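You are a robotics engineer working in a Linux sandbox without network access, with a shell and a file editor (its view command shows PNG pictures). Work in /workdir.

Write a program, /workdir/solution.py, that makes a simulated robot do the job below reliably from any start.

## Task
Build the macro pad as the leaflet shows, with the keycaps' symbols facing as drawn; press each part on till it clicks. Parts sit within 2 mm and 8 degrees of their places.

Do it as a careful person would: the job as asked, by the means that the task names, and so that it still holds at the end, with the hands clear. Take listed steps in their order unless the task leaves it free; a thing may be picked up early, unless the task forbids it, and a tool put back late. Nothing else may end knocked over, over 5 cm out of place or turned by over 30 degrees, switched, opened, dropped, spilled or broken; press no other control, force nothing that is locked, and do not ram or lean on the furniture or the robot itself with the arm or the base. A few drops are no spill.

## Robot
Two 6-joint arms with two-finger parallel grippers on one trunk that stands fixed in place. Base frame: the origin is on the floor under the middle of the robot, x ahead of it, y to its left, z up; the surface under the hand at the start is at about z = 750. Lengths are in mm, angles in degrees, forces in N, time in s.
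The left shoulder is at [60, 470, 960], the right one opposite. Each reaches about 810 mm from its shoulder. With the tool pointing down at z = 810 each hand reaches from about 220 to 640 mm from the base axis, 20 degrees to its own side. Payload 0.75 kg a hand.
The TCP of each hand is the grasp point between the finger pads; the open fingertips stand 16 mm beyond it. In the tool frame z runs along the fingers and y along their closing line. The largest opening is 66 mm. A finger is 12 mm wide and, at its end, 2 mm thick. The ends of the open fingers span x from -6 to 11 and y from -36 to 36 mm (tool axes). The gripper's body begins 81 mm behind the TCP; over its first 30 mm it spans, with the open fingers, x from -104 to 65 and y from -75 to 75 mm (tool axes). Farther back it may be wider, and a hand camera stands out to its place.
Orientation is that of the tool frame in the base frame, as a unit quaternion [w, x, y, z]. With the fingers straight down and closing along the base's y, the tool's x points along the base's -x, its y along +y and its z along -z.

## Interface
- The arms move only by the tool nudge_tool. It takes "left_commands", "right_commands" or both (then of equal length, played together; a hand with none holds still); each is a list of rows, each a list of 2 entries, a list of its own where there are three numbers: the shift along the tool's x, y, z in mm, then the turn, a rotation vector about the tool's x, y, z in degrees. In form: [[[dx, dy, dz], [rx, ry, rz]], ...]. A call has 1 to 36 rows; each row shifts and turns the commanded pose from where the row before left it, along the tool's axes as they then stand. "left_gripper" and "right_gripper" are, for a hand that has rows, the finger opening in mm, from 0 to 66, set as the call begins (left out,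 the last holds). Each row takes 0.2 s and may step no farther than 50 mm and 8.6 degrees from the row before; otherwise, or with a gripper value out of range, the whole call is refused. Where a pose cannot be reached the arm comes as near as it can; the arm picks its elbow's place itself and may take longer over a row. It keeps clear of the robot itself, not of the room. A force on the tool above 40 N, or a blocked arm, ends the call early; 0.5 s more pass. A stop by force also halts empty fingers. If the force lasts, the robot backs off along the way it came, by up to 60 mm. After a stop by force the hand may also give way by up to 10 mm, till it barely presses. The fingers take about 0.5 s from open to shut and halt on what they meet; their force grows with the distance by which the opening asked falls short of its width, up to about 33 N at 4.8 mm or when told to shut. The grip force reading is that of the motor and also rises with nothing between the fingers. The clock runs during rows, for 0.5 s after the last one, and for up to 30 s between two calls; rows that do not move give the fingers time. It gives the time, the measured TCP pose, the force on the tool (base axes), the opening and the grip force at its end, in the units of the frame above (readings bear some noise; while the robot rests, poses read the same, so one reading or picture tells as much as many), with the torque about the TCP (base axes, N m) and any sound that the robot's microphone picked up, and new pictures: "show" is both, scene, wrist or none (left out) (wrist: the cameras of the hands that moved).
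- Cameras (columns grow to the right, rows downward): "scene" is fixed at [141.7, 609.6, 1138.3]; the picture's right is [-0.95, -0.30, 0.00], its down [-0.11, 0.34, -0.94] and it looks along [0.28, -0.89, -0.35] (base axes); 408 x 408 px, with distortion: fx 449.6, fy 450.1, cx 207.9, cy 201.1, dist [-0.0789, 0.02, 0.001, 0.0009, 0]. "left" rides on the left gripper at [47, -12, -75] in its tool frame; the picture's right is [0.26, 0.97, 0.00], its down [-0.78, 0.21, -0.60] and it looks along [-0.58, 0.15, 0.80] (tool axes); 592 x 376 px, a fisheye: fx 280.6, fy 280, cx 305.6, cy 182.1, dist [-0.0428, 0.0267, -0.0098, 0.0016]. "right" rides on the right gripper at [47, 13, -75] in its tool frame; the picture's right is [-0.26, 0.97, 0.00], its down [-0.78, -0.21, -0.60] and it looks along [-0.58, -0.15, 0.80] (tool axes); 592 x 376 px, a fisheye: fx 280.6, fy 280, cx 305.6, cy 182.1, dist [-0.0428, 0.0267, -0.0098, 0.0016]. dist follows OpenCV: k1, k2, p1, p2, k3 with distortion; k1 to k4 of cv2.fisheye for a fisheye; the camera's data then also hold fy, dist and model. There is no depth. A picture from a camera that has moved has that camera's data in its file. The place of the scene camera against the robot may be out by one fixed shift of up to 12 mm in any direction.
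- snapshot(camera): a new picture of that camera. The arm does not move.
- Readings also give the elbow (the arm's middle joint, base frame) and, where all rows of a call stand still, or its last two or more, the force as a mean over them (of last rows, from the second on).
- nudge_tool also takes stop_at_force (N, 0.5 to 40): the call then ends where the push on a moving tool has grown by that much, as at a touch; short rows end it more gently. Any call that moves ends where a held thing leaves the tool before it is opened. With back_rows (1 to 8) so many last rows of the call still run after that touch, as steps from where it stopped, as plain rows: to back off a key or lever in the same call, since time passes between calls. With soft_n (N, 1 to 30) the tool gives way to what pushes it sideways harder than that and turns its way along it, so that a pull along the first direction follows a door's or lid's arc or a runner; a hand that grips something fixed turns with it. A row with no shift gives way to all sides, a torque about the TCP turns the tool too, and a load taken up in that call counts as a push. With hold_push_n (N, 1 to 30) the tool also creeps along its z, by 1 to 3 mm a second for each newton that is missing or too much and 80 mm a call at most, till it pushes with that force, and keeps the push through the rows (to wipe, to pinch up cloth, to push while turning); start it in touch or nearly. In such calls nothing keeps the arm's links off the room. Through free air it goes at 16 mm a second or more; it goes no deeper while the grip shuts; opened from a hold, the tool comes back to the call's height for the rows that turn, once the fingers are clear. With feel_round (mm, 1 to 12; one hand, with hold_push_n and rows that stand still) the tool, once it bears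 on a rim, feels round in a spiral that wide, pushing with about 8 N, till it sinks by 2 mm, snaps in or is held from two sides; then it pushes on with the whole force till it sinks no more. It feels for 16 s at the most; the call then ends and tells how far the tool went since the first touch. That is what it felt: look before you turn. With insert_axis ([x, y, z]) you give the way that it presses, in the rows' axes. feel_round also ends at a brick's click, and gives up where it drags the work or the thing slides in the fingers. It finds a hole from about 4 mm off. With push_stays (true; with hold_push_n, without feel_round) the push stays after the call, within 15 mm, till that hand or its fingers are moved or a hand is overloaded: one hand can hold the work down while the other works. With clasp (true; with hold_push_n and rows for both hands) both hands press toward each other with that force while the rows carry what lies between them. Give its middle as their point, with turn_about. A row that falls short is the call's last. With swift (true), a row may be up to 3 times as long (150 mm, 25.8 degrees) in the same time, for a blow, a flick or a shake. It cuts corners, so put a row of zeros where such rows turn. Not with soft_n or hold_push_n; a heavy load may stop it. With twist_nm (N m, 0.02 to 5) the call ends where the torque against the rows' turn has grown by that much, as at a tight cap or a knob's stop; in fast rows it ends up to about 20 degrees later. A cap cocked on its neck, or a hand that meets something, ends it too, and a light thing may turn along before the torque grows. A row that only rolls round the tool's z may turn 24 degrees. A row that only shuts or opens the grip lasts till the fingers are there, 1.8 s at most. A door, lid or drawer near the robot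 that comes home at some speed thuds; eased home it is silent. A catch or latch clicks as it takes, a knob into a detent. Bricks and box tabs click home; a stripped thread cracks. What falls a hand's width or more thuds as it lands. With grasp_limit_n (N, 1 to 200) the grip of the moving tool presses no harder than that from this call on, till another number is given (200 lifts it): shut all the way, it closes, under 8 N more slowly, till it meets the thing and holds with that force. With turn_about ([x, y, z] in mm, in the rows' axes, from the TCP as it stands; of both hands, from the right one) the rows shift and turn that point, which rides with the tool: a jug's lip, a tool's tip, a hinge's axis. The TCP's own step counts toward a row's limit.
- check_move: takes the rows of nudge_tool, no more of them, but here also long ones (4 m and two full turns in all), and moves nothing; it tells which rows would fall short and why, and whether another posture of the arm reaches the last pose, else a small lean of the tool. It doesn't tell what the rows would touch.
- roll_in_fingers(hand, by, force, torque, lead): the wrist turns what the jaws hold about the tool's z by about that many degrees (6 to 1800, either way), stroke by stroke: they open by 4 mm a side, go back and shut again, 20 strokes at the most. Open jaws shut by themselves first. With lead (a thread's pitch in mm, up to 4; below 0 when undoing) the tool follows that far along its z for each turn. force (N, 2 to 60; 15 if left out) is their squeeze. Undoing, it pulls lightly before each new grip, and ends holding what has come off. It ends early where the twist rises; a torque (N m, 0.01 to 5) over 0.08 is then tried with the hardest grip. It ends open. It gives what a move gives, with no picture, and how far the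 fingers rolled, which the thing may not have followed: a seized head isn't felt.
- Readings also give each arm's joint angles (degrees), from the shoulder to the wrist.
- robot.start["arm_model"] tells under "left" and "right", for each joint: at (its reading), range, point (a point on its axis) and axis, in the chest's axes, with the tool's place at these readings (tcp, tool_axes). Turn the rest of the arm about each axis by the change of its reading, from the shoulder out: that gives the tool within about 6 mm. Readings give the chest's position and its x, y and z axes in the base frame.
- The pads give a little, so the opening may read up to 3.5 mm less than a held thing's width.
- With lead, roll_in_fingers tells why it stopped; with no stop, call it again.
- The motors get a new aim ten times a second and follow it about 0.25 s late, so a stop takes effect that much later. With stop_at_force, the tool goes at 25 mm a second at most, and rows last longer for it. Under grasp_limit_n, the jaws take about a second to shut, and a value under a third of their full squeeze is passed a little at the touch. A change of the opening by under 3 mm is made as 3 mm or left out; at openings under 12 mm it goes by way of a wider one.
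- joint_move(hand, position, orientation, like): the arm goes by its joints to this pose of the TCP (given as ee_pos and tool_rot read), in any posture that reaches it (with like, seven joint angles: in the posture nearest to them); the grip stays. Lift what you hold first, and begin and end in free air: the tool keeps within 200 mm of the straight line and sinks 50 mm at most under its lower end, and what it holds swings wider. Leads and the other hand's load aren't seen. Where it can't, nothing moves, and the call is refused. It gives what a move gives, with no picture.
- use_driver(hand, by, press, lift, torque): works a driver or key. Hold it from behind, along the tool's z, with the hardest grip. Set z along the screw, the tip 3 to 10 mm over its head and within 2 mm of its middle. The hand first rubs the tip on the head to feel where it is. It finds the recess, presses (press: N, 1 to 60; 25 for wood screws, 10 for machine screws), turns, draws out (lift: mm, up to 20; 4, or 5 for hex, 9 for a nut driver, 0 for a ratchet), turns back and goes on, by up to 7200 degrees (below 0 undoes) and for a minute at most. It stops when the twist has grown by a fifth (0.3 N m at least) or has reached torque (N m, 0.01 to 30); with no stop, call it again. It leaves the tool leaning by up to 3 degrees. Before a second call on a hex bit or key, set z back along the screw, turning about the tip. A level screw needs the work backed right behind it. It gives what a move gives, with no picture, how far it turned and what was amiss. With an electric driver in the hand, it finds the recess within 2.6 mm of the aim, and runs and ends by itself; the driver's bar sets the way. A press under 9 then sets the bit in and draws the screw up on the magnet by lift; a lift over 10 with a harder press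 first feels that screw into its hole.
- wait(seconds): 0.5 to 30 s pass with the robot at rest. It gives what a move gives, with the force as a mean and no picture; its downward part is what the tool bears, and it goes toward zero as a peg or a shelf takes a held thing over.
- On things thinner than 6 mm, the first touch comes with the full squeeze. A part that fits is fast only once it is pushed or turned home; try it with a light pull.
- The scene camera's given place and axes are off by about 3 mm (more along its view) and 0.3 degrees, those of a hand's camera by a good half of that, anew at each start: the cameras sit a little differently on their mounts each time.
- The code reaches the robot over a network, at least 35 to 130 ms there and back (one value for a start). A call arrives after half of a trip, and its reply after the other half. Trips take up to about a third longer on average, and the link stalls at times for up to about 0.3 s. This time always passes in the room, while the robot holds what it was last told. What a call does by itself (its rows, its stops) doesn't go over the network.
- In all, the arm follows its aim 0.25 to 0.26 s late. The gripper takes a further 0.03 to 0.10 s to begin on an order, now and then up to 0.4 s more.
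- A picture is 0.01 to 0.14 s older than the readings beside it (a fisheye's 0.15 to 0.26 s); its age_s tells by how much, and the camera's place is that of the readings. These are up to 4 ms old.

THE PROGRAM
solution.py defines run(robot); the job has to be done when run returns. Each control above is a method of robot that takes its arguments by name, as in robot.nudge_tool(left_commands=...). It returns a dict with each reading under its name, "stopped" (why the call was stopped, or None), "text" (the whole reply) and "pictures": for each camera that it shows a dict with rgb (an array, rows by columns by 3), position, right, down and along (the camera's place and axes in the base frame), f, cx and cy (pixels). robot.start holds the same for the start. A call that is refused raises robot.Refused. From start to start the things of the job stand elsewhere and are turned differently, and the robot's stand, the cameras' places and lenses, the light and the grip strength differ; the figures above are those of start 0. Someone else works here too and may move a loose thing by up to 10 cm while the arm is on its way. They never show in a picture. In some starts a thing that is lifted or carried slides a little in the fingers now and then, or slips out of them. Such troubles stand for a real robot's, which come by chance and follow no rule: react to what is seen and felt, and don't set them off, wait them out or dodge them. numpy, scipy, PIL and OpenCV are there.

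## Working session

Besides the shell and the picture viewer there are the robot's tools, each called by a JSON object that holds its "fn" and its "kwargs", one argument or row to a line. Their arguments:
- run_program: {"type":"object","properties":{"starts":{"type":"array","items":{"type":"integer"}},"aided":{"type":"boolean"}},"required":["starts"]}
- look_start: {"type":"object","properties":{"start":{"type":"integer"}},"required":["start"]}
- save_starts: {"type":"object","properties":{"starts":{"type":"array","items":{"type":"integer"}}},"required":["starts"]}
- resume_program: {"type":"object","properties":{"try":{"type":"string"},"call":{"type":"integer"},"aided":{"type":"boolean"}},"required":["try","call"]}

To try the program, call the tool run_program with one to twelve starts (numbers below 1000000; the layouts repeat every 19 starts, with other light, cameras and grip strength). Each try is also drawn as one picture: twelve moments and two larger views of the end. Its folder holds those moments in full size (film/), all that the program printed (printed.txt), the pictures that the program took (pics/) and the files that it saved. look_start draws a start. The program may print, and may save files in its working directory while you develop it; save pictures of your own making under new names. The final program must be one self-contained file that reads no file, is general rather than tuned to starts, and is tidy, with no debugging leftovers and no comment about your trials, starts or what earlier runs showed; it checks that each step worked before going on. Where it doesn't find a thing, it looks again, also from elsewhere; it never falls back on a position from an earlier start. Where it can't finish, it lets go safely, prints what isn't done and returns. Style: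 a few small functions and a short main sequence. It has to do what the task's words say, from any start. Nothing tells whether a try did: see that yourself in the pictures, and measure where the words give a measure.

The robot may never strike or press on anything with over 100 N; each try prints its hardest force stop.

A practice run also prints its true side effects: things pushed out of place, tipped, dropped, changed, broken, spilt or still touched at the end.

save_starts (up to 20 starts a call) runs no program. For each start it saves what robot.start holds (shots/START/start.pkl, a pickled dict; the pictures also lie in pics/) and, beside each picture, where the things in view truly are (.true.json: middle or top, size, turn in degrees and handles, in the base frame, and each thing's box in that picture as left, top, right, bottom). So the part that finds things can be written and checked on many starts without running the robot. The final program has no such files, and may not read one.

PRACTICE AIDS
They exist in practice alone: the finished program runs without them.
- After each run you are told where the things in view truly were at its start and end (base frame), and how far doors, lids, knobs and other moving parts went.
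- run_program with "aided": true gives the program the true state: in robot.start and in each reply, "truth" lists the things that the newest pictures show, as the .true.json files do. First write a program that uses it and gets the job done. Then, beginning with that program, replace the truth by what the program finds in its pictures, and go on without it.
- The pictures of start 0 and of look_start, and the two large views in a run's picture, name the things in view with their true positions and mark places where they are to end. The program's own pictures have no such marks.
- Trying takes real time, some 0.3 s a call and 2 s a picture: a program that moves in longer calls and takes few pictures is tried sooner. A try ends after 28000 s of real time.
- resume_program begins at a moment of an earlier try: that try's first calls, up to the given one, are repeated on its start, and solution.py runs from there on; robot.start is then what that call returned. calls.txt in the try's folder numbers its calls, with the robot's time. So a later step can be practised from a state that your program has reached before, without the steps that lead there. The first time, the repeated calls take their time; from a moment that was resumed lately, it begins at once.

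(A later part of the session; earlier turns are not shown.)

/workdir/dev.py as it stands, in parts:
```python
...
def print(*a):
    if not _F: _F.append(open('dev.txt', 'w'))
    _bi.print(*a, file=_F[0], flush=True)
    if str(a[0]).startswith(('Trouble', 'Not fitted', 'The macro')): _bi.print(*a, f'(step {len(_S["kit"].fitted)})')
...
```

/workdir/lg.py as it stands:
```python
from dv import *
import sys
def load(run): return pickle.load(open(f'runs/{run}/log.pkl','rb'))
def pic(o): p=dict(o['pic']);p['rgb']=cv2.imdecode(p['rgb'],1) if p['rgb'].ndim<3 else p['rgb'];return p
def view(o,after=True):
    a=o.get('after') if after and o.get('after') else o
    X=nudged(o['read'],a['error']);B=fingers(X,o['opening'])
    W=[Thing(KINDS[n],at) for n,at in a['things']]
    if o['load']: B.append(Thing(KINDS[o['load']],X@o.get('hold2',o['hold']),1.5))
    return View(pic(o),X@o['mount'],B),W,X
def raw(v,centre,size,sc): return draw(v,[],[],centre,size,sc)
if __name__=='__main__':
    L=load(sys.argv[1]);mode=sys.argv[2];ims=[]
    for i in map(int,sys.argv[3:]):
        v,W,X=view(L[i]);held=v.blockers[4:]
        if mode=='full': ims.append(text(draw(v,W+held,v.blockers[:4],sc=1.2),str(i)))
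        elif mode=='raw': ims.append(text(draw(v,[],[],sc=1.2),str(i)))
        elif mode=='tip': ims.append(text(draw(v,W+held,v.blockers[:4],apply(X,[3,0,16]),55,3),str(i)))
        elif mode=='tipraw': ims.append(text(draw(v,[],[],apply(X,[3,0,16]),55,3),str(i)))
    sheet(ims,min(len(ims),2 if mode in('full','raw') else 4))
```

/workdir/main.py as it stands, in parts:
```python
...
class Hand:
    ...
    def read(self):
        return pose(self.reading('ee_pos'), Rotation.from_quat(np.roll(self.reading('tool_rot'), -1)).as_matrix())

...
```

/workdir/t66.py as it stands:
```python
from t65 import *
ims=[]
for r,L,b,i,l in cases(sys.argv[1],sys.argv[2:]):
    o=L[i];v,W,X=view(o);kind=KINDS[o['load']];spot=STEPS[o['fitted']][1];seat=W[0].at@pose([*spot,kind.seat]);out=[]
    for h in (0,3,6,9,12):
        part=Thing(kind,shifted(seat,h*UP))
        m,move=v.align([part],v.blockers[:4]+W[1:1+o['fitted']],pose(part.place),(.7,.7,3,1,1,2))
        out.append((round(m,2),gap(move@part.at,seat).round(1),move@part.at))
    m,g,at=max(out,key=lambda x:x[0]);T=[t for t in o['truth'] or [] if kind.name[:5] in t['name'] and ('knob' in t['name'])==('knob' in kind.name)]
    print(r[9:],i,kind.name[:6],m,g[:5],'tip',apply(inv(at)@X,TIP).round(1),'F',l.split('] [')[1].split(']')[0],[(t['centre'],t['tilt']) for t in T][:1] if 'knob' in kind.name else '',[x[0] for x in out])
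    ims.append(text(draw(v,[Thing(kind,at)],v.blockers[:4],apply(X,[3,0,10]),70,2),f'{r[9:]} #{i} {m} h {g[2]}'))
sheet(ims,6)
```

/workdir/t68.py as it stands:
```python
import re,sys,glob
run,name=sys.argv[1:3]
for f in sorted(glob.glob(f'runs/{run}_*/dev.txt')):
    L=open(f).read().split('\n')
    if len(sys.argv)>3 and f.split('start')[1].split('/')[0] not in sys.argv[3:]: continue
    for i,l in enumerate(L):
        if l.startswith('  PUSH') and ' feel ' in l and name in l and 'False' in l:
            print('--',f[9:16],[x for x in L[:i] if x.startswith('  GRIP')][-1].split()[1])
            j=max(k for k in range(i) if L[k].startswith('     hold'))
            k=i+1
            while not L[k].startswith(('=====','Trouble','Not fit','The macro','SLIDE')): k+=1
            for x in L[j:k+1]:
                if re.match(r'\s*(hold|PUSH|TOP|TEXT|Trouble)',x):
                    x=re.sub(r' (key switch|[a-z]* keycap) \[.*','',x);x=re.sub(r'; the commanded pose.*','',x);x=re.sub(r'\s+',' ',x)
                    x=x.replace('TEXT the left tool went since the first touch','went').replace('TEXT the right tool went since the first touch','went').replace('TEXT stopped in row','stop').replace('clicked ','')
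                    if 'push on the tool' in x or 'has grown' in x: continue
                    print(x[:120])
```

```bash
cd /workdir && python t68.py 038 switch 2>&1 | cut -c1-150 | head -120; cat t65.py
```

```text
-- start59 left
 hold 1.0 [ 0.6 -0.2 7.7 -0.1 -1.2 -0.2] tip [-0.2 -1.2 9.4] open 13.2 tool [-0.9 0.5 0.2]
 went: [-0.9, 3.0, -2.6]
 PUSH c433 switch feel [ 0.9 -0.3 2.7 -1.2 -1.4 -0.3] [-13.2, 12.6, 12.9] 13.2 dt 17.7 False
 hold 1.0 [ 0. -1.1 3. -8.4 0.8 0.4] tip [ 0. -1.1 9.3] open 13.2 tool [-2.2 0.4 0.2]
Trouble: the switch did not click
-- start60 right
 hold 0.98 [ 0.2 0. 7.3 0.3 -1.8 0.1] tip [-0.2 0.6 9.7] open 13.2 tool [-0.4 0.1 -0.1]
 went: [-2.2, -1.0, -1.4]
 PUSH c173 switch feel [ 0.5 2.5 4.6 1.7 -4.4 -2.8] [5.7, -2.6, 6.9] 12.9 dt 17.6 False
 hold 0.85 [ 0.9 3.2 4.8 10. -4. -2.5] tip [-0.2 0.7 9.6] open 12.9 tool [ 1. -3. -3.4]
Trouble: the switch did not click
-- start62 left
 hold 0.96 [ 0.2 0.1 7.1 0.5 -1. 1. ] tip [ 0.1 -0.3 11. ] open 13.3 tool [ 0.1 0.7 -0.1]
 went: [-1.8, 1.7, -1.3]
 PUSH c266 switch feel [ 0.9 -2.2 2.9 -0.5 -1.4 4.1] [-7.6, 10.6, 10.1] 13.0 dt 18.0 False
 hold 0.77 [ 0.5 -2.5 2.8 -8.4 -0.4 3. ] tip [ 0.1 -0.9 10.8] open 13.0 tool [-0.9 0.2 2.9]
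Trouble: the switch did not click
-- start63 right
 hold 0.83 [-0.2 0.2 7. -2.9 0.5 0.3] tip [ 0.1 -0.1 10.5] open 13.0 tool [-0.5 -0.3 -0.3]
 went: [-0.2, -0.2, -0.9]
 PUSH c387 switch feel [ 0.3 1.3 3.8 -1.3 -0.8 0.1] [3.7, 1.3, 11.9] 12.7 dt 17.4 False
 hold 0.87 [ 0.2 0.5 4. -1.5 -2. 0.8] tip [-0. 0.2 10.6] open 12.7 tool [ 1.1 -1.4 -0.7]
 PUSH c390 switch 31 [ 0.6 0.8 3.8 -1. -2.2 0.9] [-1.8, -4.4, 16.8] 12.7 dt 1.2 False
 PUSH c391 switch 20 [ 0.7 1. 3.7 -0.2 -2.5 1. ] [-1.5, -4.0, 22.8] 12.7 dt 1.0 False
 PUSH c392 switch 14 [ 0.9 1.4 3. 0.3 -2.9 0.9] [-1.8, -4.3, 27.4] 12.9 dt 1.1 False
 PUSH c393 switch 10 [ 1.1 1.7 2.3 0.8 -3.6 0.7] [-3.1, -4.8, 32.8] 13.0 dt 1.0 False
 stop 2 (right hand): the force on the tool changed by as much as was asked
 PUSH c394 switch 4 [ 0.6 2.9 2.8 1.4 -4. 0.7] [-0.8, -0.3, 1.6] 12.9 dt 1.2 False
 PUSH c395 switch 35 [ 0.4 4. 3.2 2.2 -4.5 0.8] [0.8, -0.1, 5.4] 12.9 dt 1.0 False
 PUSH c396 switch 32 [ 0.7 4.2 3.1 2.6 -4.7 0.8] [-3.9, -5.3, 16.5] 12.9 dt 1.1 False
 PUSH c397 switch 20 [ 0.9 4.5 3. 3.5 -5. 0.4] [-6.1, -8.8, 24.4] 12.9 dt 1.0 False
 PUSH c398 switch 13 [ 1.3 4.9 3.1 4.4 -5.4 0.3] [-5.0, -8.6, 30.0] 13.0 dt 1.0 False
 PUSH c399 switch 7 [ 1.5 5.1 3.1 5. -5.8 0.1] [-4.5, -6.4, 32.3] 13.0 dt 1.0 False
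 stop 2 (right hand): the force on the tool changed by as much as was asked
 PUSH c400 switch 5 [ 1.2 5.5 3.5 5.7 -6.3 0.1] [-2.3, -3.1, 3.8] 12.9 dt 1.5 False
 PUSH c401 switch 33 [ 1.2 5.9 3.8 6.4 -6.9 0.1] [-3.9, -4.2, 10.2] 12.9 dt 1.0 False
 PUSH c402 switch 27 [ 1.4 6.1 3.8 7.1 -7.2 -0. ] [-4.5, -5.4, 17.3] 13.0 dt 1.0 False
 PUSH c403 switch 20 [ 1.5 6.4 4. 7.8 -7.5 -0.2] [-6.8, -7.4, 24.4] 13.0 dt 1.1 False
 hold 0.87 [ 1.1 3.2 2.8 4.5 -7.9 -1. ] tip [ 0. 0.3 10.4] open 12.9 tool [10.2 -7.1 -1.7]
Trouble: the switch did not click
-- start63 right
 hold 0.88 [ 0.7 0.1 7.7 -3.7 -2. 0.4] tip [-0.2 0.2 10.2] open 13.3 tool [ 1.5 1.2 -0. ]
 went: [0.1, 0.1, -0.5]
 PUSH c423 switch feel [ 1.3 1.2 2.9 -3. -2.1 0.4] [-2.6, -5.7, 13.1] 13.0 dt 17.4 False
 hold 0.89 [ 0.9 0.6 3. -2.8 -3.4 -0.3] tip [-0.2 0.3 10.1] open 13.0 tool [ 2.2 1.1 -0.3]
 PUSH c426 switch 29 [ 1. 0.9 2.9 -2.1 -3.7 -0.2] [-0.5, -3.1, 15.9] 13.0 dt 1.1 False
 PUSH c427 switch 21 [ 1.2 1.1 2.6 -1.6 -4. -0.1] [-1.7, -4.0, 24.2] 13.0 dt 1.1 False
 PUSH c428 switch 13 [ 1.5 1.3 2.2 -1. -4.4 -0.2] [-5.6, -8.8, 31.5] 13.0 dt 1.0 False
 stop 2 (right hand): the force on the tool changed by as much as was asked
 PUSH c429 switch 6 [ 1. 2.4 2.9 -0.1 -4.9 -0.1] [-1.6, -0.5, 1.7] 13.0 dt 1.3 False
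 PUSH c430 switch 35 [ 1.2 3.2 2.9 0.5 -5.2 -0.1] [1.4, 0.2, 5.9] 13.0 dt 1.0 False
 PUSH c431 switch 31 [ 1.4 3.4 2.9 1.1 -5.4 -0.2] [-3.1, -6.3, 17.5] 13.0 dt 1.1 False
 PUSH c432 switch 20 [ 1.5 3.7 2.9 1.9 -5.7 -0.5] [-4.0, -5.8, 23.4] 13.0 dt 1.0 False
 PUSH c433 switch 14 [ 1.7 3.8 2.8 2.6 -6.1 -0.8] [-3.1, -7.2, 29.7] 13.0 dt 1.0 False
 stop 2 (right hand): the force on the tool changed by as much as was asked
 PUSH c434 switch 7 [ 1.5 4.2 3. 3.4 -6.3 -0.9] [-1.7, -3.3, 5.6] 13.0 dt 1.6 False
 PUSH c435 switch 31 [ 1.5 4.4 3.2 3.9 -6.7 -0.7] [-1.9, -3.0, 8.7] 13.0 dt 1.0 False
 PUSH c436 switch 28 [ 1.7 4.7 3.2 4.6 -7. -0.8] [-3.0, -4.4, 16.6] 13.0 dt 1.0 False
 PUSH c437 switch 20 [ 1.9 4.9 3.4 5.3 -7.4 -1.2] [-3.8, -5.9, 21.9] 12.9 dt 1.0 False
 PUSH c438 switch 15 [ 2. 5.2 3.4 6.1 -7.8 -1.4] [-5.7, -6.4, 27.3] 12.9 dt 1.1 False
 PUSH c439 switch 10 [ 2.2 5.5 3.5 6.6 -8.3 -1.6] [-7.0, -8.0, 33.3] 12.9 dt 1.0 False
 hold 0.89 [ 1.4 3.2 2.9 5. -7.4 -2.5] tip [-0.2 0.3 10.1] open 12.9 tool [11.5 -4.1 -1.2]
Trouble: the switch did not click
-- start63 right
 hold 0.89 [ 0.1 -0.3 7.4 -4. -1.4 0.1] tip [-0.3 0.2 9.8] open 13.3 tool [ 2.2 3.7 -0.3]
 went: [0.0, 0.0, -0.5]
 PUSH c499 switch feel [ 1. 0.8 3.1 -2.9 -1.8 -0.5] [2.1, 1.4, 7.8] 13.0 dt 17.4 False
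 hold 0.87 [ 0.8 0.3 3.6 -2.3 -2.5 -0.4] tip [-0.3 0.3 9.6] open 13.0 tool [ 3.2 3.2 -0.9]
 PUSH c502 switch 29 [ 1. 0.6 3.5 -1.7 -2.6 -0.2] [-1.1, -4.8, 16.5] 13.0 dt 1.2 False
 PUSH c503 switch 20 [ 1.2 0.8 3.2 -1. -3.2 -0. ] [-2.0, -4.4, 22.4] 12.9 dt 1.0 False
 PUSH c504 switch 15 [ 1.3 1.2 3. -0.3 -3.5 -0.1] [-2.2, -7.4, 31.6] 12.9 dt 1.0 False
 stop 2 (right hand): the force on the tool changed by as much as was asked
 PUSH c505 switch 5 [ 1.1 1.4 3.2 0.4 -3.8 -0.2] [-2.5, -3.6, 4.8] 12.9 dt 1.3 False
 PUSH c506 switch 32 [ 1.4 1.9 3.3 0.9 -4.3 0.1] [0.1, -2.1, 7.0] 13.0 dt 1.0 False
 PUSH c507 switch 30 [ 1.6 2.2 3.3 1.7 -4.7 0.2] [-2.5, -5.8, 17.9] 13.0 dt 1.0 False
 PUSH c508 switch 19 [ 1.7 2.4 3.3 2.2 -5. 0.1] [-3.4, -6.3, 22.4] 13.0 dt 1.0 False
 PUSH c509 switch 15 [ 1.8 2.7 3.3 2.9 -5.3 0. ] [-4.4, -7.1, 29.0] 13.0 dt 1.1 False
 PUSH c510 switch 8 [ 1.9 2.7 3. 3.7 -5.8 -0.2] [-3.9, -5.8, 35.5] 13.0 dt 1.0 False
 hold 0.89 [ 1.2 1.4 2.8 2. -5. -0.8] tip [-0.3 0.3 9.6] open 13.0 tool [ 9. -0.3 -0.3]
 TOP c528 35 [0.7 1.3 1. ] [0.0, 0.8, 6.8] False
 TOP c529 30 [0.9 2.2 1. ] [1.2, 0.2, 11.2] False
 TOP c530 26 [1.2 2.5 0.9] [-1.3, -3.3, 18.8] False
 TOP c531 18 [1.4 2.7 0.8] [-4.0, -4.8, 25.7] False
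 TOP c532 11 [1.5 2.9 0.8] [-5.8, -7.0, 32.9] False
 stop 2 (right hand): the force on the tool changed by as much as was asked
 TOP c533 4 [1.4 3.2 1.3] [-0.6, -1.4, 3.7] False
 TOP c534 33 [1.2 4. 2. ] [0.8, 1.0, 6.1] False
 TOP c535 31 [1.8 4.6 1.8] [-4.4, -6.1, 17.1] False
 TOP c536 20 [2.2 4.8 1.5] [-4.3, -6.2, 22.3] False
 TOP c537 15 [2.3 4.7 1.4] [-5.4, -5.4, 26.8] False
 TOP c538 10 [2.3 4.3 1.4] [-6.2, -5.4, 33.1] False
 TOP c550 34 [0.7 0.3 2.3] [0.7, 0.5, 8.2] False
 TEXT heard: snap
 TOP c551 29 [ 0.6 -0. 1. ] [-2.6, -3.7, 15.3] True
-- start64 left
 hold 1.0 [ 0.1 -0.1 7.4 -1.6 0.5 -1.1] tip [ 0.2 -1.2 10.7] open 13.3 tool [ 1.5 0.2 -0.5]
 went: [0.0, -0.1, -0.4]
 PUSH c281 switch feel [ 2.8 -1.4 4.4 -2.7 -0.8 -0.8] [5.1, -4.2, 6.6] 12.9 dt 17.6 False
 hold 0.98 [ 2.4 -1. 4.6 -0.1 -0.9 -0.6] tip [ 0.2 -1.3 10.7] open 12.9 tool [ 0.2 -1.1 -0.3]
Trouble: the switch did not click
-- start69 left
 hold 0.98 [ 0.3 -0.3 7. -0.1 0.8 -0.5] tip [ 0.2 -0.9 9.7] open 13.2 tool [ 0.5 -0.1 0.5]
 went: [-1.0, 3.3, -2.7]
 PUSH c163 switch feel [ 0.1 -0.2 2. -1.1 1. -0.8] [5.6, -2.7, 9.0] 13.2 dt 17.8 False
 hold 0.89 [ 0. -1.1 2.2 -9.6 0.4 0. ] tip [ 0.1 -0.9 9.6] open 13.2 tool [-0.6 0.1 0.2]
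Trouble: the switch did not click
-- start70 left
 hold 0.98 [0.7 0.1 6.9 0.8 2.2 1.2] tip [ 0.1 -0.6 11.2] open 13.2 tool [-0.5 -0.9 0.5]
 went: [0.3, 0.1, -1.7]
 PUSH c393 switch feel [ 2.6 -1.8 2.8 -0.5 1.2 0.2] [-9.7, 9.5, 14.8] 13.0 dt 17.4 False
 hold 0.88 [ 2.2 -3.1 3. 1.9 0.9 0.2] tip [ 0.4 1.2 11. ] open 13.0 tool [-1.9 -1.9 -0.4]
Trouble: the switch did not click
-- start70 left
 hold 0.98 [0. 0.2 7.4 0.6 2.2 0.3] tip [ 0.1 -0.2 10.1] open 13.2 tool [0.3 0.4 0.3]
 went: [0.1, 0.4, -0.6]
 PUSH c552 switch feel [ 3.3 -3.7 4.3 -1.6 0.6 -0.2] [2.9, -3.4, 9.6] 13.2 dt 18.3 False
 hold 0.97 [ 3.2 -3. 4.6 -0.8 0.4 -0.3] tip [ 0.2 -0.4 9.8] open 13.2 tool [-1.9 -1.3 -0.2]
Trouble: the switch did not click
-- start72 left
# pictures right after a feel that did not click
from lg import *
import re
def cases(run,names):
    for f in sorted(glob.glob(f'runs/{run}_*/dev.txt')):
        T=open(f).read().split('\n');r=f.split('/')[1];L=None
        for i,l in enumerate(T):
            if l.startswith('  PUSH') and ' feel ' in l and 'False' in l and any(n in l for n in names):
                m=next((re.match(r'  look#(\d+)',x) for x in T[i:i+4] if x.startswith('  look#')),None)
                b=[re.match(r'  look#(\d+)',x) for x in T[:i] if x.startswith('  look#')][-1]
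                if m:
                    L=L or load(r);yield r,L,int(b[1]),int(m[1]),l
if __name__=='__main__':
    ims=[]
    for r,L,b,i,l in cases(sys.argv[1],sys.argv[2:]):
        v,W,X=view(L[i]);ims.append(text(draw(v,[],[],apply(X,[3,0,10]),70,2),f'{r[9:]} #{i} op {L[i]["opening"]}'))
    sheet(ims,6)
```

```bash
cd /workdir && python t66.py 038 switch display keycap 2>&1 | cut -c1-200
```

```text
57 138 displa 0.66 [ 0.3  1.5 -1.2  0.2  0. ] tip [ 1.4  0.6 15.8] F -4.4, -6.4, 14.7  [np.float64(0.66), np.float64(0.38), np.float64(0.41), np.float64(0.54), np.float64(0.48)]
59 71 switch 0.76 [ 0.2 -0.1  3.1 -0.4  0.2] tip [-0.  -1.1  9.2] F -13.2, 12.6, 12.9  [np.float64(0.76), np.float64(0.76), np.float64(0.76), np.float64(0.76), np.float64(0.49)]
59 170 displa 0.57 [-0.4 -0.6 -0.5  0.8  3.2] tip [ 2.7  2.5 17.9] F 9.3, 10.2, 6.1  [np.float64(0.57), np.float64(0.57), np.float64(0.52), np.float64(0.5), np.float64(0.47)]
60 30 switch 0.69 [-0.5  0.3 -1.4 -0.3 -0.3] tip [ 0.7  2.3 15.7] F 5.7, -2.6, 6.9  [np.float64(0.68), np.float64(0.69), np.float64(0.4), np.float64(0.63), np.float64(0.61)]
60 86 orange 1.0 [-0.1  0.4 -0.   1.9  0.3] tip [ 0.2 -0.2  3.7] F -2.8, -2.9, 12.3  [np.float64(1.0), np.float64(1.0), np.float64(1.0), np.float64(1.0), np.float64(0.87)]
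62 48 switch 0.73 [ 0.8 -1.5  7.1  0.4  0.3] tip [-0.3 -0.5  6.5] F -7.6, 10.6, 10.1  [np.float64(0.6), np.float64(0.67), np.float64(0.71), np.float64(0.73), np.float64(0.73)]
62 131 displa 0.93 [-0.8 -0.   0.4 -0.3  2.3] tip [0.7 1.3 7.7] F -1.4, -2.0, 1.6  [np.float64(0.91), np.float64(0.92), np.float64(0.92), np.float64(0.93), np.float64(0.57)]
63 55 switch 0.91 [-0.2  0.5  4.  -0.7 -0.2] tip [ 0.1  0.2 10.5] F 3.7, 1.3, 11.9  [np.float64(0.89), np.float64(0.89), np.float64(0.91), np.float64(0.91), np.float64(0.91)]
63 60 switch 0.91 [ 0.3  0.7  4.5 -0.8  0.1] tip [-0.1  0.5  8.6] F -2.6, -5.7, 13.1  [np.float64(0.89), np.float64(0.87), np.float64(0.87), np.float64(0.91), np.float64(0.58)]
63 83 switch 0.91 [ 0.3  0.5  3.8 -0.5 -0.1] tip [-0.1  0.4  9.4] F 2.1, 1.4, 7.8  [np.float64(0.91), np.float64(0.91), np.float64(0.89), np.float64(0.79), np.float64(0.67)]
63 116 green  0.94 [ 0.2 -0.   2.9 -0.4 -0.2] tip [-0.   0.5 -1.2] F 11.1, -3.2, 8.4  [np.float64(0.93), np.float64(0.94), np.float64(0.91), np.float64(0.9), np.float64(0.91)]
63 160 teal k 0.91 [ 0.7 -0.5  6.2 -1.7 -0.7] tip [-0.7  2.4 -4.4] F -3.6, -3.9, 11.7  [np.float64(0.85), np.float64(0.83), np.float64(0.91), np.float64(0.89), np.float64(0.86)]
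63 168 displa 0.69 [-0.6  0.6  6.1 -0.1  2.9] tip [ 2.6  2.4 10.5] F 3.0, 2.0, 14.2  [np.float64(0.46), np.float64(0.61), np.float64(0.59), np.float64(0.69), np.float64(0.53)]
64 51 switch 0.98 [ 1.8 -1.   3.6  0.1  0.8] tip [ 0.4 -1.3 11.7] F 5.1, -4.2, 6.6  [np.float64(0.98), np.float64(0.95), np.float64(0.95), np.float64(0.95), np.float64(0.95)]
69 33 switch 0.79 [ 0.3 -0.   3.7  0.  -0. ] tip [-0.1 -0.7  8.1] F 5.6, -2.7, 9.0  [np.float64(0.68), np.float64(0.75), np.float64(0.79), np.float64(0.68), np.float64(0.71)]
70 84 switch 0.89 [ 0.4 -0.7  7.3  0.4  0.4] tip [ 2.4 -1.4  6.7] F -9.7, 9.5, 14.8  [np.float64(0.88), np.float64(0.88), np.float64(0.88), np.float64(0.88), np.float64(0.89)]
70 108 switch 0.89 [ 1.2 -0.6 10.2 -0.5  0.8] tip [ 2.2 -2.6  4.3] F 2.9, -3.4, 9.6  [np.float64(0.7), np.float64(0.65), np.float64(0.71), np.float64(0.89), np.float64(0.68)]
72 51 switch 0.87 [ 0.5 -0.5  6.6  0.7  0. ] tip [-0.4 -0.2  7.2] F 9.0, 2.5, 12.3  [np.float64(0.72), np.float64(0.78), np.float64(0.87), np.float64(0.83), np.float64(0.83)]
72 112 purple 0.88 [ 0.2 -0.9  8.3 -0.3 -0.3] tip [-0.5  1.1 -5. ] F 12.9, 6.9, 5.7  [np.float64(0.86), np.float64(0.83), np.float64(0.84), np.float64(0.86), np.float64(0.88)]
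72 119 blue k 0.63 [-0.4  0.4 11.2 -0.1 -0.2] tip [ 5.9  5.5 -9.1] F 0.1, -0.3, 1.7  [np.float64(0.55), np.float64(0.56), np.float64(0.51), np.float64(0.52), np.float64(0.63)]
72 123 blue k 0.77 [ 0.1  1.   2.2 -1.8 -0.8] tip [ 0.2  1.5 -0.5] F -2.8, -3.0, 11.4  [np.float64(0.77), np.float64(0.76), np.float64(0.75), np.float64(0.7), np.float64(0.73)]
72 141 blue k 0.84 [-0.2  1.6 -0.6 -1.6  0.1] tip [ 0.3  1.4 -1.7] F -1.0, -2.6, 2.7  [np.float64(0.84), np.float64(0.59), np.float64(0.55), np.float64(0.62), np.float64(0.59)]
73 29 switch 0.98 [ 1.2 -0.8  5.5  0.1  0.6] tip [ 0.2 -0.1 10.4] F 6.7, -2.7, 8.2  [np.float64(0.94), np.float64(0.94), np.float64(0.98), np.float64(0.94), np.float64(0.85)]
73 149 displa 0.54 [-0.  -0.8 -1.7  0.3 -0.3] tip [ 3.8 -3.8 15.8] F -2.7, 3.3, 5.9  [np.float64(0.49), np.float64(0.54), np.float64(0.53), np.float64(0.48), np.float64(0.49)]
73 153 displa 0.75 [-0.1  0.6  1.6  0.7 -0.1] tip [ 0.2 -3.2  8.4] F -4.3, 3.4, 15.6  [np.float64(0.74), np.float64(0.75), np.float64(0.6), np.float64(0.61), np.float64(0.65)]
75 44 switch 0.71 [ 0.   0.2  5.9 -0.6  0.1] tip [-0.1 -1.2  7.7] F 13.9, -6.2, 8.3  [np.float64(0.71), np.float64(0.71), np.float64(0.71), np.float64(0.71), np.float64(0.71)]
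75 77 switch 0.72 [-0.   0.2  6.   0.2 -0.1] tip [-0.3 -0.5  6.5] F 2.8, -0.1, 9.1  [np.float64(0.71), np.float64(0.69), np.float64(0.67), np.float64(0.68), np.float64(0.72)]
```

```bash
cd /workdir && python t69.py 038 2>&1 | cut -c1-220; python t68.py 038 display 2>&1 | cut -c1-150 | head -60
```

```text
switch 109 drift mean [ 0.8 -1.1  3.2] sd [0.9 1.  1.6] lag [-0.4  0.2 -1.4] [2.2 2.1 4.8]
   fit 0 [-0.02, 0.02, 0.05, 0.81] 0.89
   fit 1 [0.13, 0.08, -0.08, -1.21] 0.97
   off 0 0.7 19 clicked 19 dt 4.2;   off 0.7 1.4 55 clicked 53 dt 5.5;   off 1.4 2.1 14 clicked 12 dt 7.3;   off 2.1 3 6 clicked 5 dt 8.4;   off 3 99 15 clicked 6 dt 14.5;
keycap 99 drift mean [ 0.4 -1.4  0.9] sd [0.7 0.7 0.9] lag [-0.7  0.6 -3.2] [2.1 2.  4.1]
   fit 0 [0.11, 0.14, 0.06, 0.58] 0.63
   fit 1 [0.02, 0.14, -0.01, -1.48] 0.64
   off 0 0.7 4 clicked 4 dt 5.9;   off 0.7 1.4 42 clicked 40 dt 9.5;   off 1.4 2.1 38 clicked 36 dt 10.3;   off 2.1 3 11 clicked 10 dt 9.1;   off 3 99 4 clicked 2 dt 11.3;
display 16 drift mean [ 0.7 -1.5  4.4] sd [1.  0.8 1.7] lag [ 1.1 -0.6  1.5] [1.9 2.3 5.8]
   fit 0 [-0.15, 0.18, 0.04, 0.96] 0.94
   fit 1 [0.03, -0.07, -0.07, -1.49] 0.69
   off 0 0.7 2 clicked 1 dt 11.8;   off 0.7 1.4 2 clicked 1 dt 13.2;   off 1.4 2.1 4 clicked 4 dt 9.1;   off 2.1 3 6 clicked 2 dt 14.5;   off 3 99 2 clicked 2 dt 9.8;
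knob 37 drift mean [ 0.7 -1.8  6.8] sd [1.4 1.6 4.2] lag [-0.8 -0.6 -0.1] [3.6 2.6 5. ]
   fit 0 [0.16, 0.0, -0.05, 0.85] 1.33
   fit 1 [-0.1, 0.44, 0.1, -1.54] 1.35
   off 0 0.7 2 clicked 1 dt 4.1;   off 0.7 1.4 7 clicked 2 dt 10.2;   off 1.4 2.1 9 clicked 5 dt 9.3;   off 2.1 3 11 clicked 8 dt 8.5;   off 3 99 8 clicked 0 dt 8.5;
[[ 1.2 -3.1  5.3 -0.6  1.5 -1.4  0.  17.7  1.8 -3.3 59. ]
 [ 2.5 -3.5  6.  -2.7  0.4 -2.2  0.  17.6  2.7 -3.5 60. ]
 [ 2.5 -4.   4.2 -1.2  0.8  1.4  0.  18.   2.7 -3.9 62. ]
 [ 0.7 -1.3  4.7  1.8 -1.5 -0.4  0.  17.4  0.5 -1.5 63. ]
 [ 0.5 -1.   3.4  4.2 -3.5  6.   0.  17.4  1.2 -1.1 63. ]
 [ 0.9 -1.1  3.6  4.7 -4.6  6.5  0.  17.4  1.  -0.8 63. ]
 [ 2.7 -1.2  4.8 -0.1  3.  -3.3  0.  17.6  2.8 -1.3 64. ]
 [ 0.8 -3.2  4.7  0.2 -1.2  1.6  0.  17.8  1.1 -3.5 69. ]
 [ 1.6 -2.   4.5  0.3  0.3 -4.2  0.  17.4  2.3 -1.9 70. ]
 [ 3.2 -4.3  4.9 -0.4 -2.3  2.7  0.  18.3  3.2 -4.1 70. ]
 [ 3.2 -3.5  5.6 -0.4 -2.3 -2.3  0.  17.8  3.5 -3.9 72. ]
 [ 2.7 -1.8  4.8 -2.1 -0.1 -0.7  0.  17.5  3.4 -1.8 73. ]
 [ 1.7 -0.7  5.1  0.9  2.3 -7.1  0.  17.4  1.3 -0.5 75. ]
 [ 1.4 -4.1  5.4  0.5 -1.8  3.2  0.  17.7  1.1 -4.7 75. ]]
-- start57 right
 hold 0.87 [ -0.5 0.6 8.8 -10.7 3.4 0.3] tip [ 0.5 -1.1 9.9] open 16.1 tool [-7.5 -0.3 -0. ]
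 went: [-0.7, -0.5, -0.3]
 PUSH c859 display feel [ 1. 1.9 4.3 -9.1 2.4 -1.7] [-4.4, -6.4, 14.7] 15.8 dt 17.8 False
 hold 0.85 [ 0.8 1.8 4.7 -8.6 2.9 -1.9] tip [ 0.6 -1.1 9.9] open 15.8 tool [-6. -1.3 -2. ]
Trouble: the display did not click
-- start59 right
 hold 0.93 [ 0.2 -0.7 8.3 -10.4 5.1 1.1] tip [ 0.5 -0.4 12.8] open 16.1 tool [-12.2 2.8 1.2]
 went: [-0.6, -0.5, -0.9]
 PUSH c1041 display feel [ 1.8 0.6 4.4 -8.4 3.9 1.4] [9.3, 10.2, 6.1] 15.8 dt 17.8 False
 hold 0.91 [ 2.1 -0.8 5.1 -14.1 3.5 0.9] tip [ 0.6 -0.1 12.4] open 15.8 tool [-10.3 1.4 1. ]
Trouble: the display did not click
-- start62 right
 hold 0.94 [ 0.3 -0.1 8.9 3.2 3.2 -0.3] tip [0.7 0.8 8. ] open 16.2 tool [ 0.5 0.3 -0.5]
 went: [-0.1, 0.4, -0.9]
 stop 3 (right hand): it sank and bears again, or is held from two sides
 PUSH c757 display feel [-0.3 1.2 0. 3.6 3.2 -1.2] [-1.4, -2.0, 1.6] 15.9 dt 12.8 False
 hold 0.93 [-1. 0. 0.3 -0.1 3.8 -1.7] tip [0.9 1.3 7.8] open 15.9 tool [ 1. 0.2 -1.6]
 PUSH c759 display 35 [-1. 0.4 0.1 0.2 3.6 -1.7] [3.8, 0.9, 7.2] 15.9 dt 1.1 False
 PUSH c760 display 30 [-0.8 0.5 0.1 0.5 3.3 -1.9] [1.7, -1.5, 12.5] 15.9 dt 1.0 False
 PUSH c761 display 24 [-0.8 0.6 0. 0.9 3.1 -2.1] [-5.7, -5.6, 16.5] 15.9 dt 1.0 False
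 PUSH c762 display 20 [-0.8 0.7 0. 1.5 2.8 -2.2] [-0.1, -2.9, 21.7] 15.9 dt 1.0 False
 PUSH c763 display 15 [-0.9 0.9 0. 1.9 2.2 -2.3] [-0.6, -3.7, 24.6] 15.9 dt 1.0 False
 PUSH c764 display 12 [-0.9 1. 0. 2.4 1.9 -2.5] [-0.7, -4.1, 28.4] 15.9 dt 0.9 False
 PUSH c765 display 9 [-0.7 1.3 -0.1 3. 1.5 -2.5] [-2.2, -5.2, 33.5] 15.9 dt 1.0 False
 hold 0.92 [-1. 0.5 0.7 3.2 2.5 -2. ] tip [0.9 1.4 7.7] open 15.9 tool [ 4.7 -1.7 -2.4]
 TOP c781 32 [0. 1.3 2.4] [0.8, -1.0, 11.1] False
 TOP c782 26 [0.2 1.6 2.1] [0.1, -1.5, 15.7] False
 TEXT heard: snap
 TOP c783 21 [-0.1 1.2 1. ] [-0.3, -1.4, 18.0] True
-- start63 right
 hold 0.94 [ 0.7 -0.4 8. -6.2 2.5 0. ] tip [ 0.4 2.2 12. ] open 16.1 tool [-8.6 1.4 0.6]
 went: [-0.3, -0.3, -0.4]
 PUSH c992 display feel [ 2.2 0.2 4.4 -4.5 1.6 -1.5] [3.0, 2.0, 14.2] 15.9 dt 17.9 False
 hold 0.91 [ 1.7 -1.3 5.2 -11.7 2. -0.9] tip [ 0.5 2.3 11.9] open 15.9 tool [-7.1 0.3 -1.2]
Trouble: the display did not click
-- start73 left
 hold 0.65 [0.3 0.5 9.8 3.5 1.2 0.7] tip [ 0. -2.5 10.2] open 16.2 tool [-1.1 0. 0.5]
 went: [1.1, -1.2, -0.3]
 PUSH c972 display feel [ 3.6 -1.9 4. 3. 0.4 1.7] [-2.7, 3.3, 5.9] 15.9 dt 17.8 False
 hold 0.69 [ 3.3 -1.4 4.7 3.3 0.7 0.8] tip [ 0.4 -2.7 9.6] open 15.9 tool [-1.6 -0.9 1.4]
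Trouble: the display did not click
-- start73 left
 hold 0.76 [-0.3 0.5 9.3 1.6 0.8 -0.6] tip [ 0.3 -2.9 9.1] open 16.1 tool [-5.3 -0.9 0.3]
 went: [0.1, 0.0, -1.3]
 PUSH c994 display feel [-0.2 0.2 0.6 -0. 0.1 -3.1] [-4.3, 3.4, 15.6] 15.9 dt 18.0 False
 hold 0.77 [-0.1 0.7 1.6 1.3 -0.2 -2.8] tip [ 0.2 -3.3 8.5] open 15.9 tool [-7. -1.3 -2.1]
 PUSH c997 display 29 [ 0. 0.5 1.4 0.8 -0.2 -2.7] [-1.6, 1.9, 14.2] 15.9 dt 1.2 False
 TEXT heard: snap
 PUSH c998 display 23 [-0. 0.3 0.4 0.3 -0.5 -2.5] [0.4, 1.8, 18.6] 15.9 dt 1.0 True
```

```bash
cd /workdir && cat > t72.py <<'E'
import re,sys,glob,numpy as np
np.set_printoptions(suppress=True,precision=2,linewidth=200)
def nums(s): return np.array([float(x) for x in re.findall(r'-?\d+\.?\d*',s)])
R={}
for f in sorted(glob.glob(f'runs/{sys.argv[1]}_*/dev.txt')):
    L=open(f).read().split('\n')
    for i,l in enumerate(L):
        if l.startswith('  GRIP'):
            head=[x for x in L[:i] if x.startswith('=====')][-1]
            if 'FIT' not in head: continue
            name=head.split('[')[0].split()[-1];w=1 if l.split()[1]=='left' else -1
            mv=nums(l.split('moved')[1].split(']')[0]);t0=nums(l.split('tip')[1].split(']')[0])
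            H=[]
            for x in L[i+1:]:
                if x.startswith(('  PUSH','=====','  GRIP','Trouble')): break
                if x.startswith('     hold'): H.append(x)
            if len(H)<2: continue
            t1=nums(H[-1].split('tip')[1].split(']')[0])
            R.setdefault(name,[]).append(np.r_[mv*[1,w,1],(t1-t0)*[1,w,1]])
for n,r in R.items():
    r=np.array(r);print(n,len(r),'mv',r[:,:3].mean(0),r[:,:3].std(0),'dtip',r[:,3:].mean(0),r[:,3:].std(0))
    for k in (1,2):
        A=np.c_[r[:,:3],np.ones(len(r))];c=np.linalg.lstsq(A,r[:,3+k],rcond=None)[0];print('   fit',k,c,(r[:,3+k]-A@c).std().round(2))
    big=r[np.abs(r[:,:3]).max(1)>1.2];print(big)
E
python t72.py 038
```

```text
switch 96 mv [ 0.08 -0.04 -0.04] [0.37 0.43 0.53] dtip [-0.    0.12 -0.11] [0.14 0.38 0.21]
   fit 1 [0.   0.6  0.04 0.14] 0.28
   fit 2 [-0.04 -0.05  0.12 -0.1 ] 0.19
[[ 0.8   1.3  -1.   -0.03  0.44 -0.21]
 [ 0.4  -0.2   2.    0.1   0.55  0.18]
 [-0.6   0.8  -1.8   0.18  0.73 -0.38]
 [ 0.7  -0.3   1.3  -0.09  0.34 -0.41]]
keycap 96 mv [ 0.02 -0.09 -0.03] [0.88 0.76 0.48] dtip [0.37 0.25 0.02] [0.21 0.53 0.5 ]
   fit 1 [-0.01  0.47 -0.18  0.29] 0.36
   fit 2 [0.15 0.07 0.21 0.03] 0.46
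[[-2.4  -0.5  -0.2   0.6  -0.37 -0.17]
 [ 1.7  -1.1   0.2   0.4  -0.38  0.2 ]
 [-1.6  -0.3  -0.1   0.41  0.29 -0.72]
 [ 2.   -0.5  -0.1   0.52  0.05 -0.85]
 [-1.9  -2.9   0.1   0.71 -0.65 -0.85]
 [ 2.    0.4  -0.1   0.64  0.75  0.19]
 [ 2.   -0.4   0.5   0.16  0.11  0.77]
 [-2.    0.3   0.1   0.59  0.36 -0.29]
 [ 1.3   0.5   0.2   0.21  0.61  0.46]
 [ 0.4  -1.3   0.7   0.1  -0.49 -0.36]
 [-1.3  -0.5  -0.5   0.59 -0.2  -1.  ]
 [ 1.6   0.1   1.6   0.18 -0.15  0.82]
 [ 0.9  -1.6   1.3   0.19 -0.42 -0.13]
 [ 0.    2.4  -0.2   0.54  1.71 -0.53]
 [-3.   -3.4  -0.3   0.5  -0.7  -0.44]
 [-1.4  -0.3  -0.8   0.4  -0.15  0.27]
 [ 1.7  -0.   -0.4   0.54  0.09  0.13]
 [-1.4  -1.   -0.5   0.48 -0.47 -0.19]]
display 12 mv [ 0.22 -0.39  0.08] [0.58 0.84 0.75] dtip [ 0.23 -0.05  0.33] [0.38 0.95 1.17]
   fit 1 [ 0.57  0.69 -0.36  0.12] 0.65
   fit 2 [0.83 0.26 0.19 0.23] 1.08
[[-0.5   1.5  -2.    0.5   1.62 -0.39]
 [ 0.2  -1.9   0.7   0.79 -1.2  -0.34]
 [ 1.4  -1.6   0.7   0.39 -0.67  1.81]
 [ 1.3  -0.1   0.5  -0.59  0.72  0.61]]
knob 31 mv [ 0.02 -0.23  0.12] [0.79 0.5  0.53] dtip [-0.14  0.19 -0.2 ] [0.98 0.88 1.77]
   fit 1 [0.26 1.03 0.25 0.39] 0.62
   fit 2 [ 0.46  0.13  0.79 -0.28] 1.65
[[-2.5  -1.6   0.1   1.3  -3.03 -0.93]
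 [-0.1   0.3  -1.3   1.2  -1.   -0.05]
 [-1.4  -0.3   0.1   0.3  -0.02 -1.22]
 [ 1.4   0.1   1.2   0.43 -0.05  2.51]
 [ 0.6  -0.7   1.5   0.39  0.06  1.57]
 [ 1.4   0.    0.7  -2.09  0.34 -1.52]]
```

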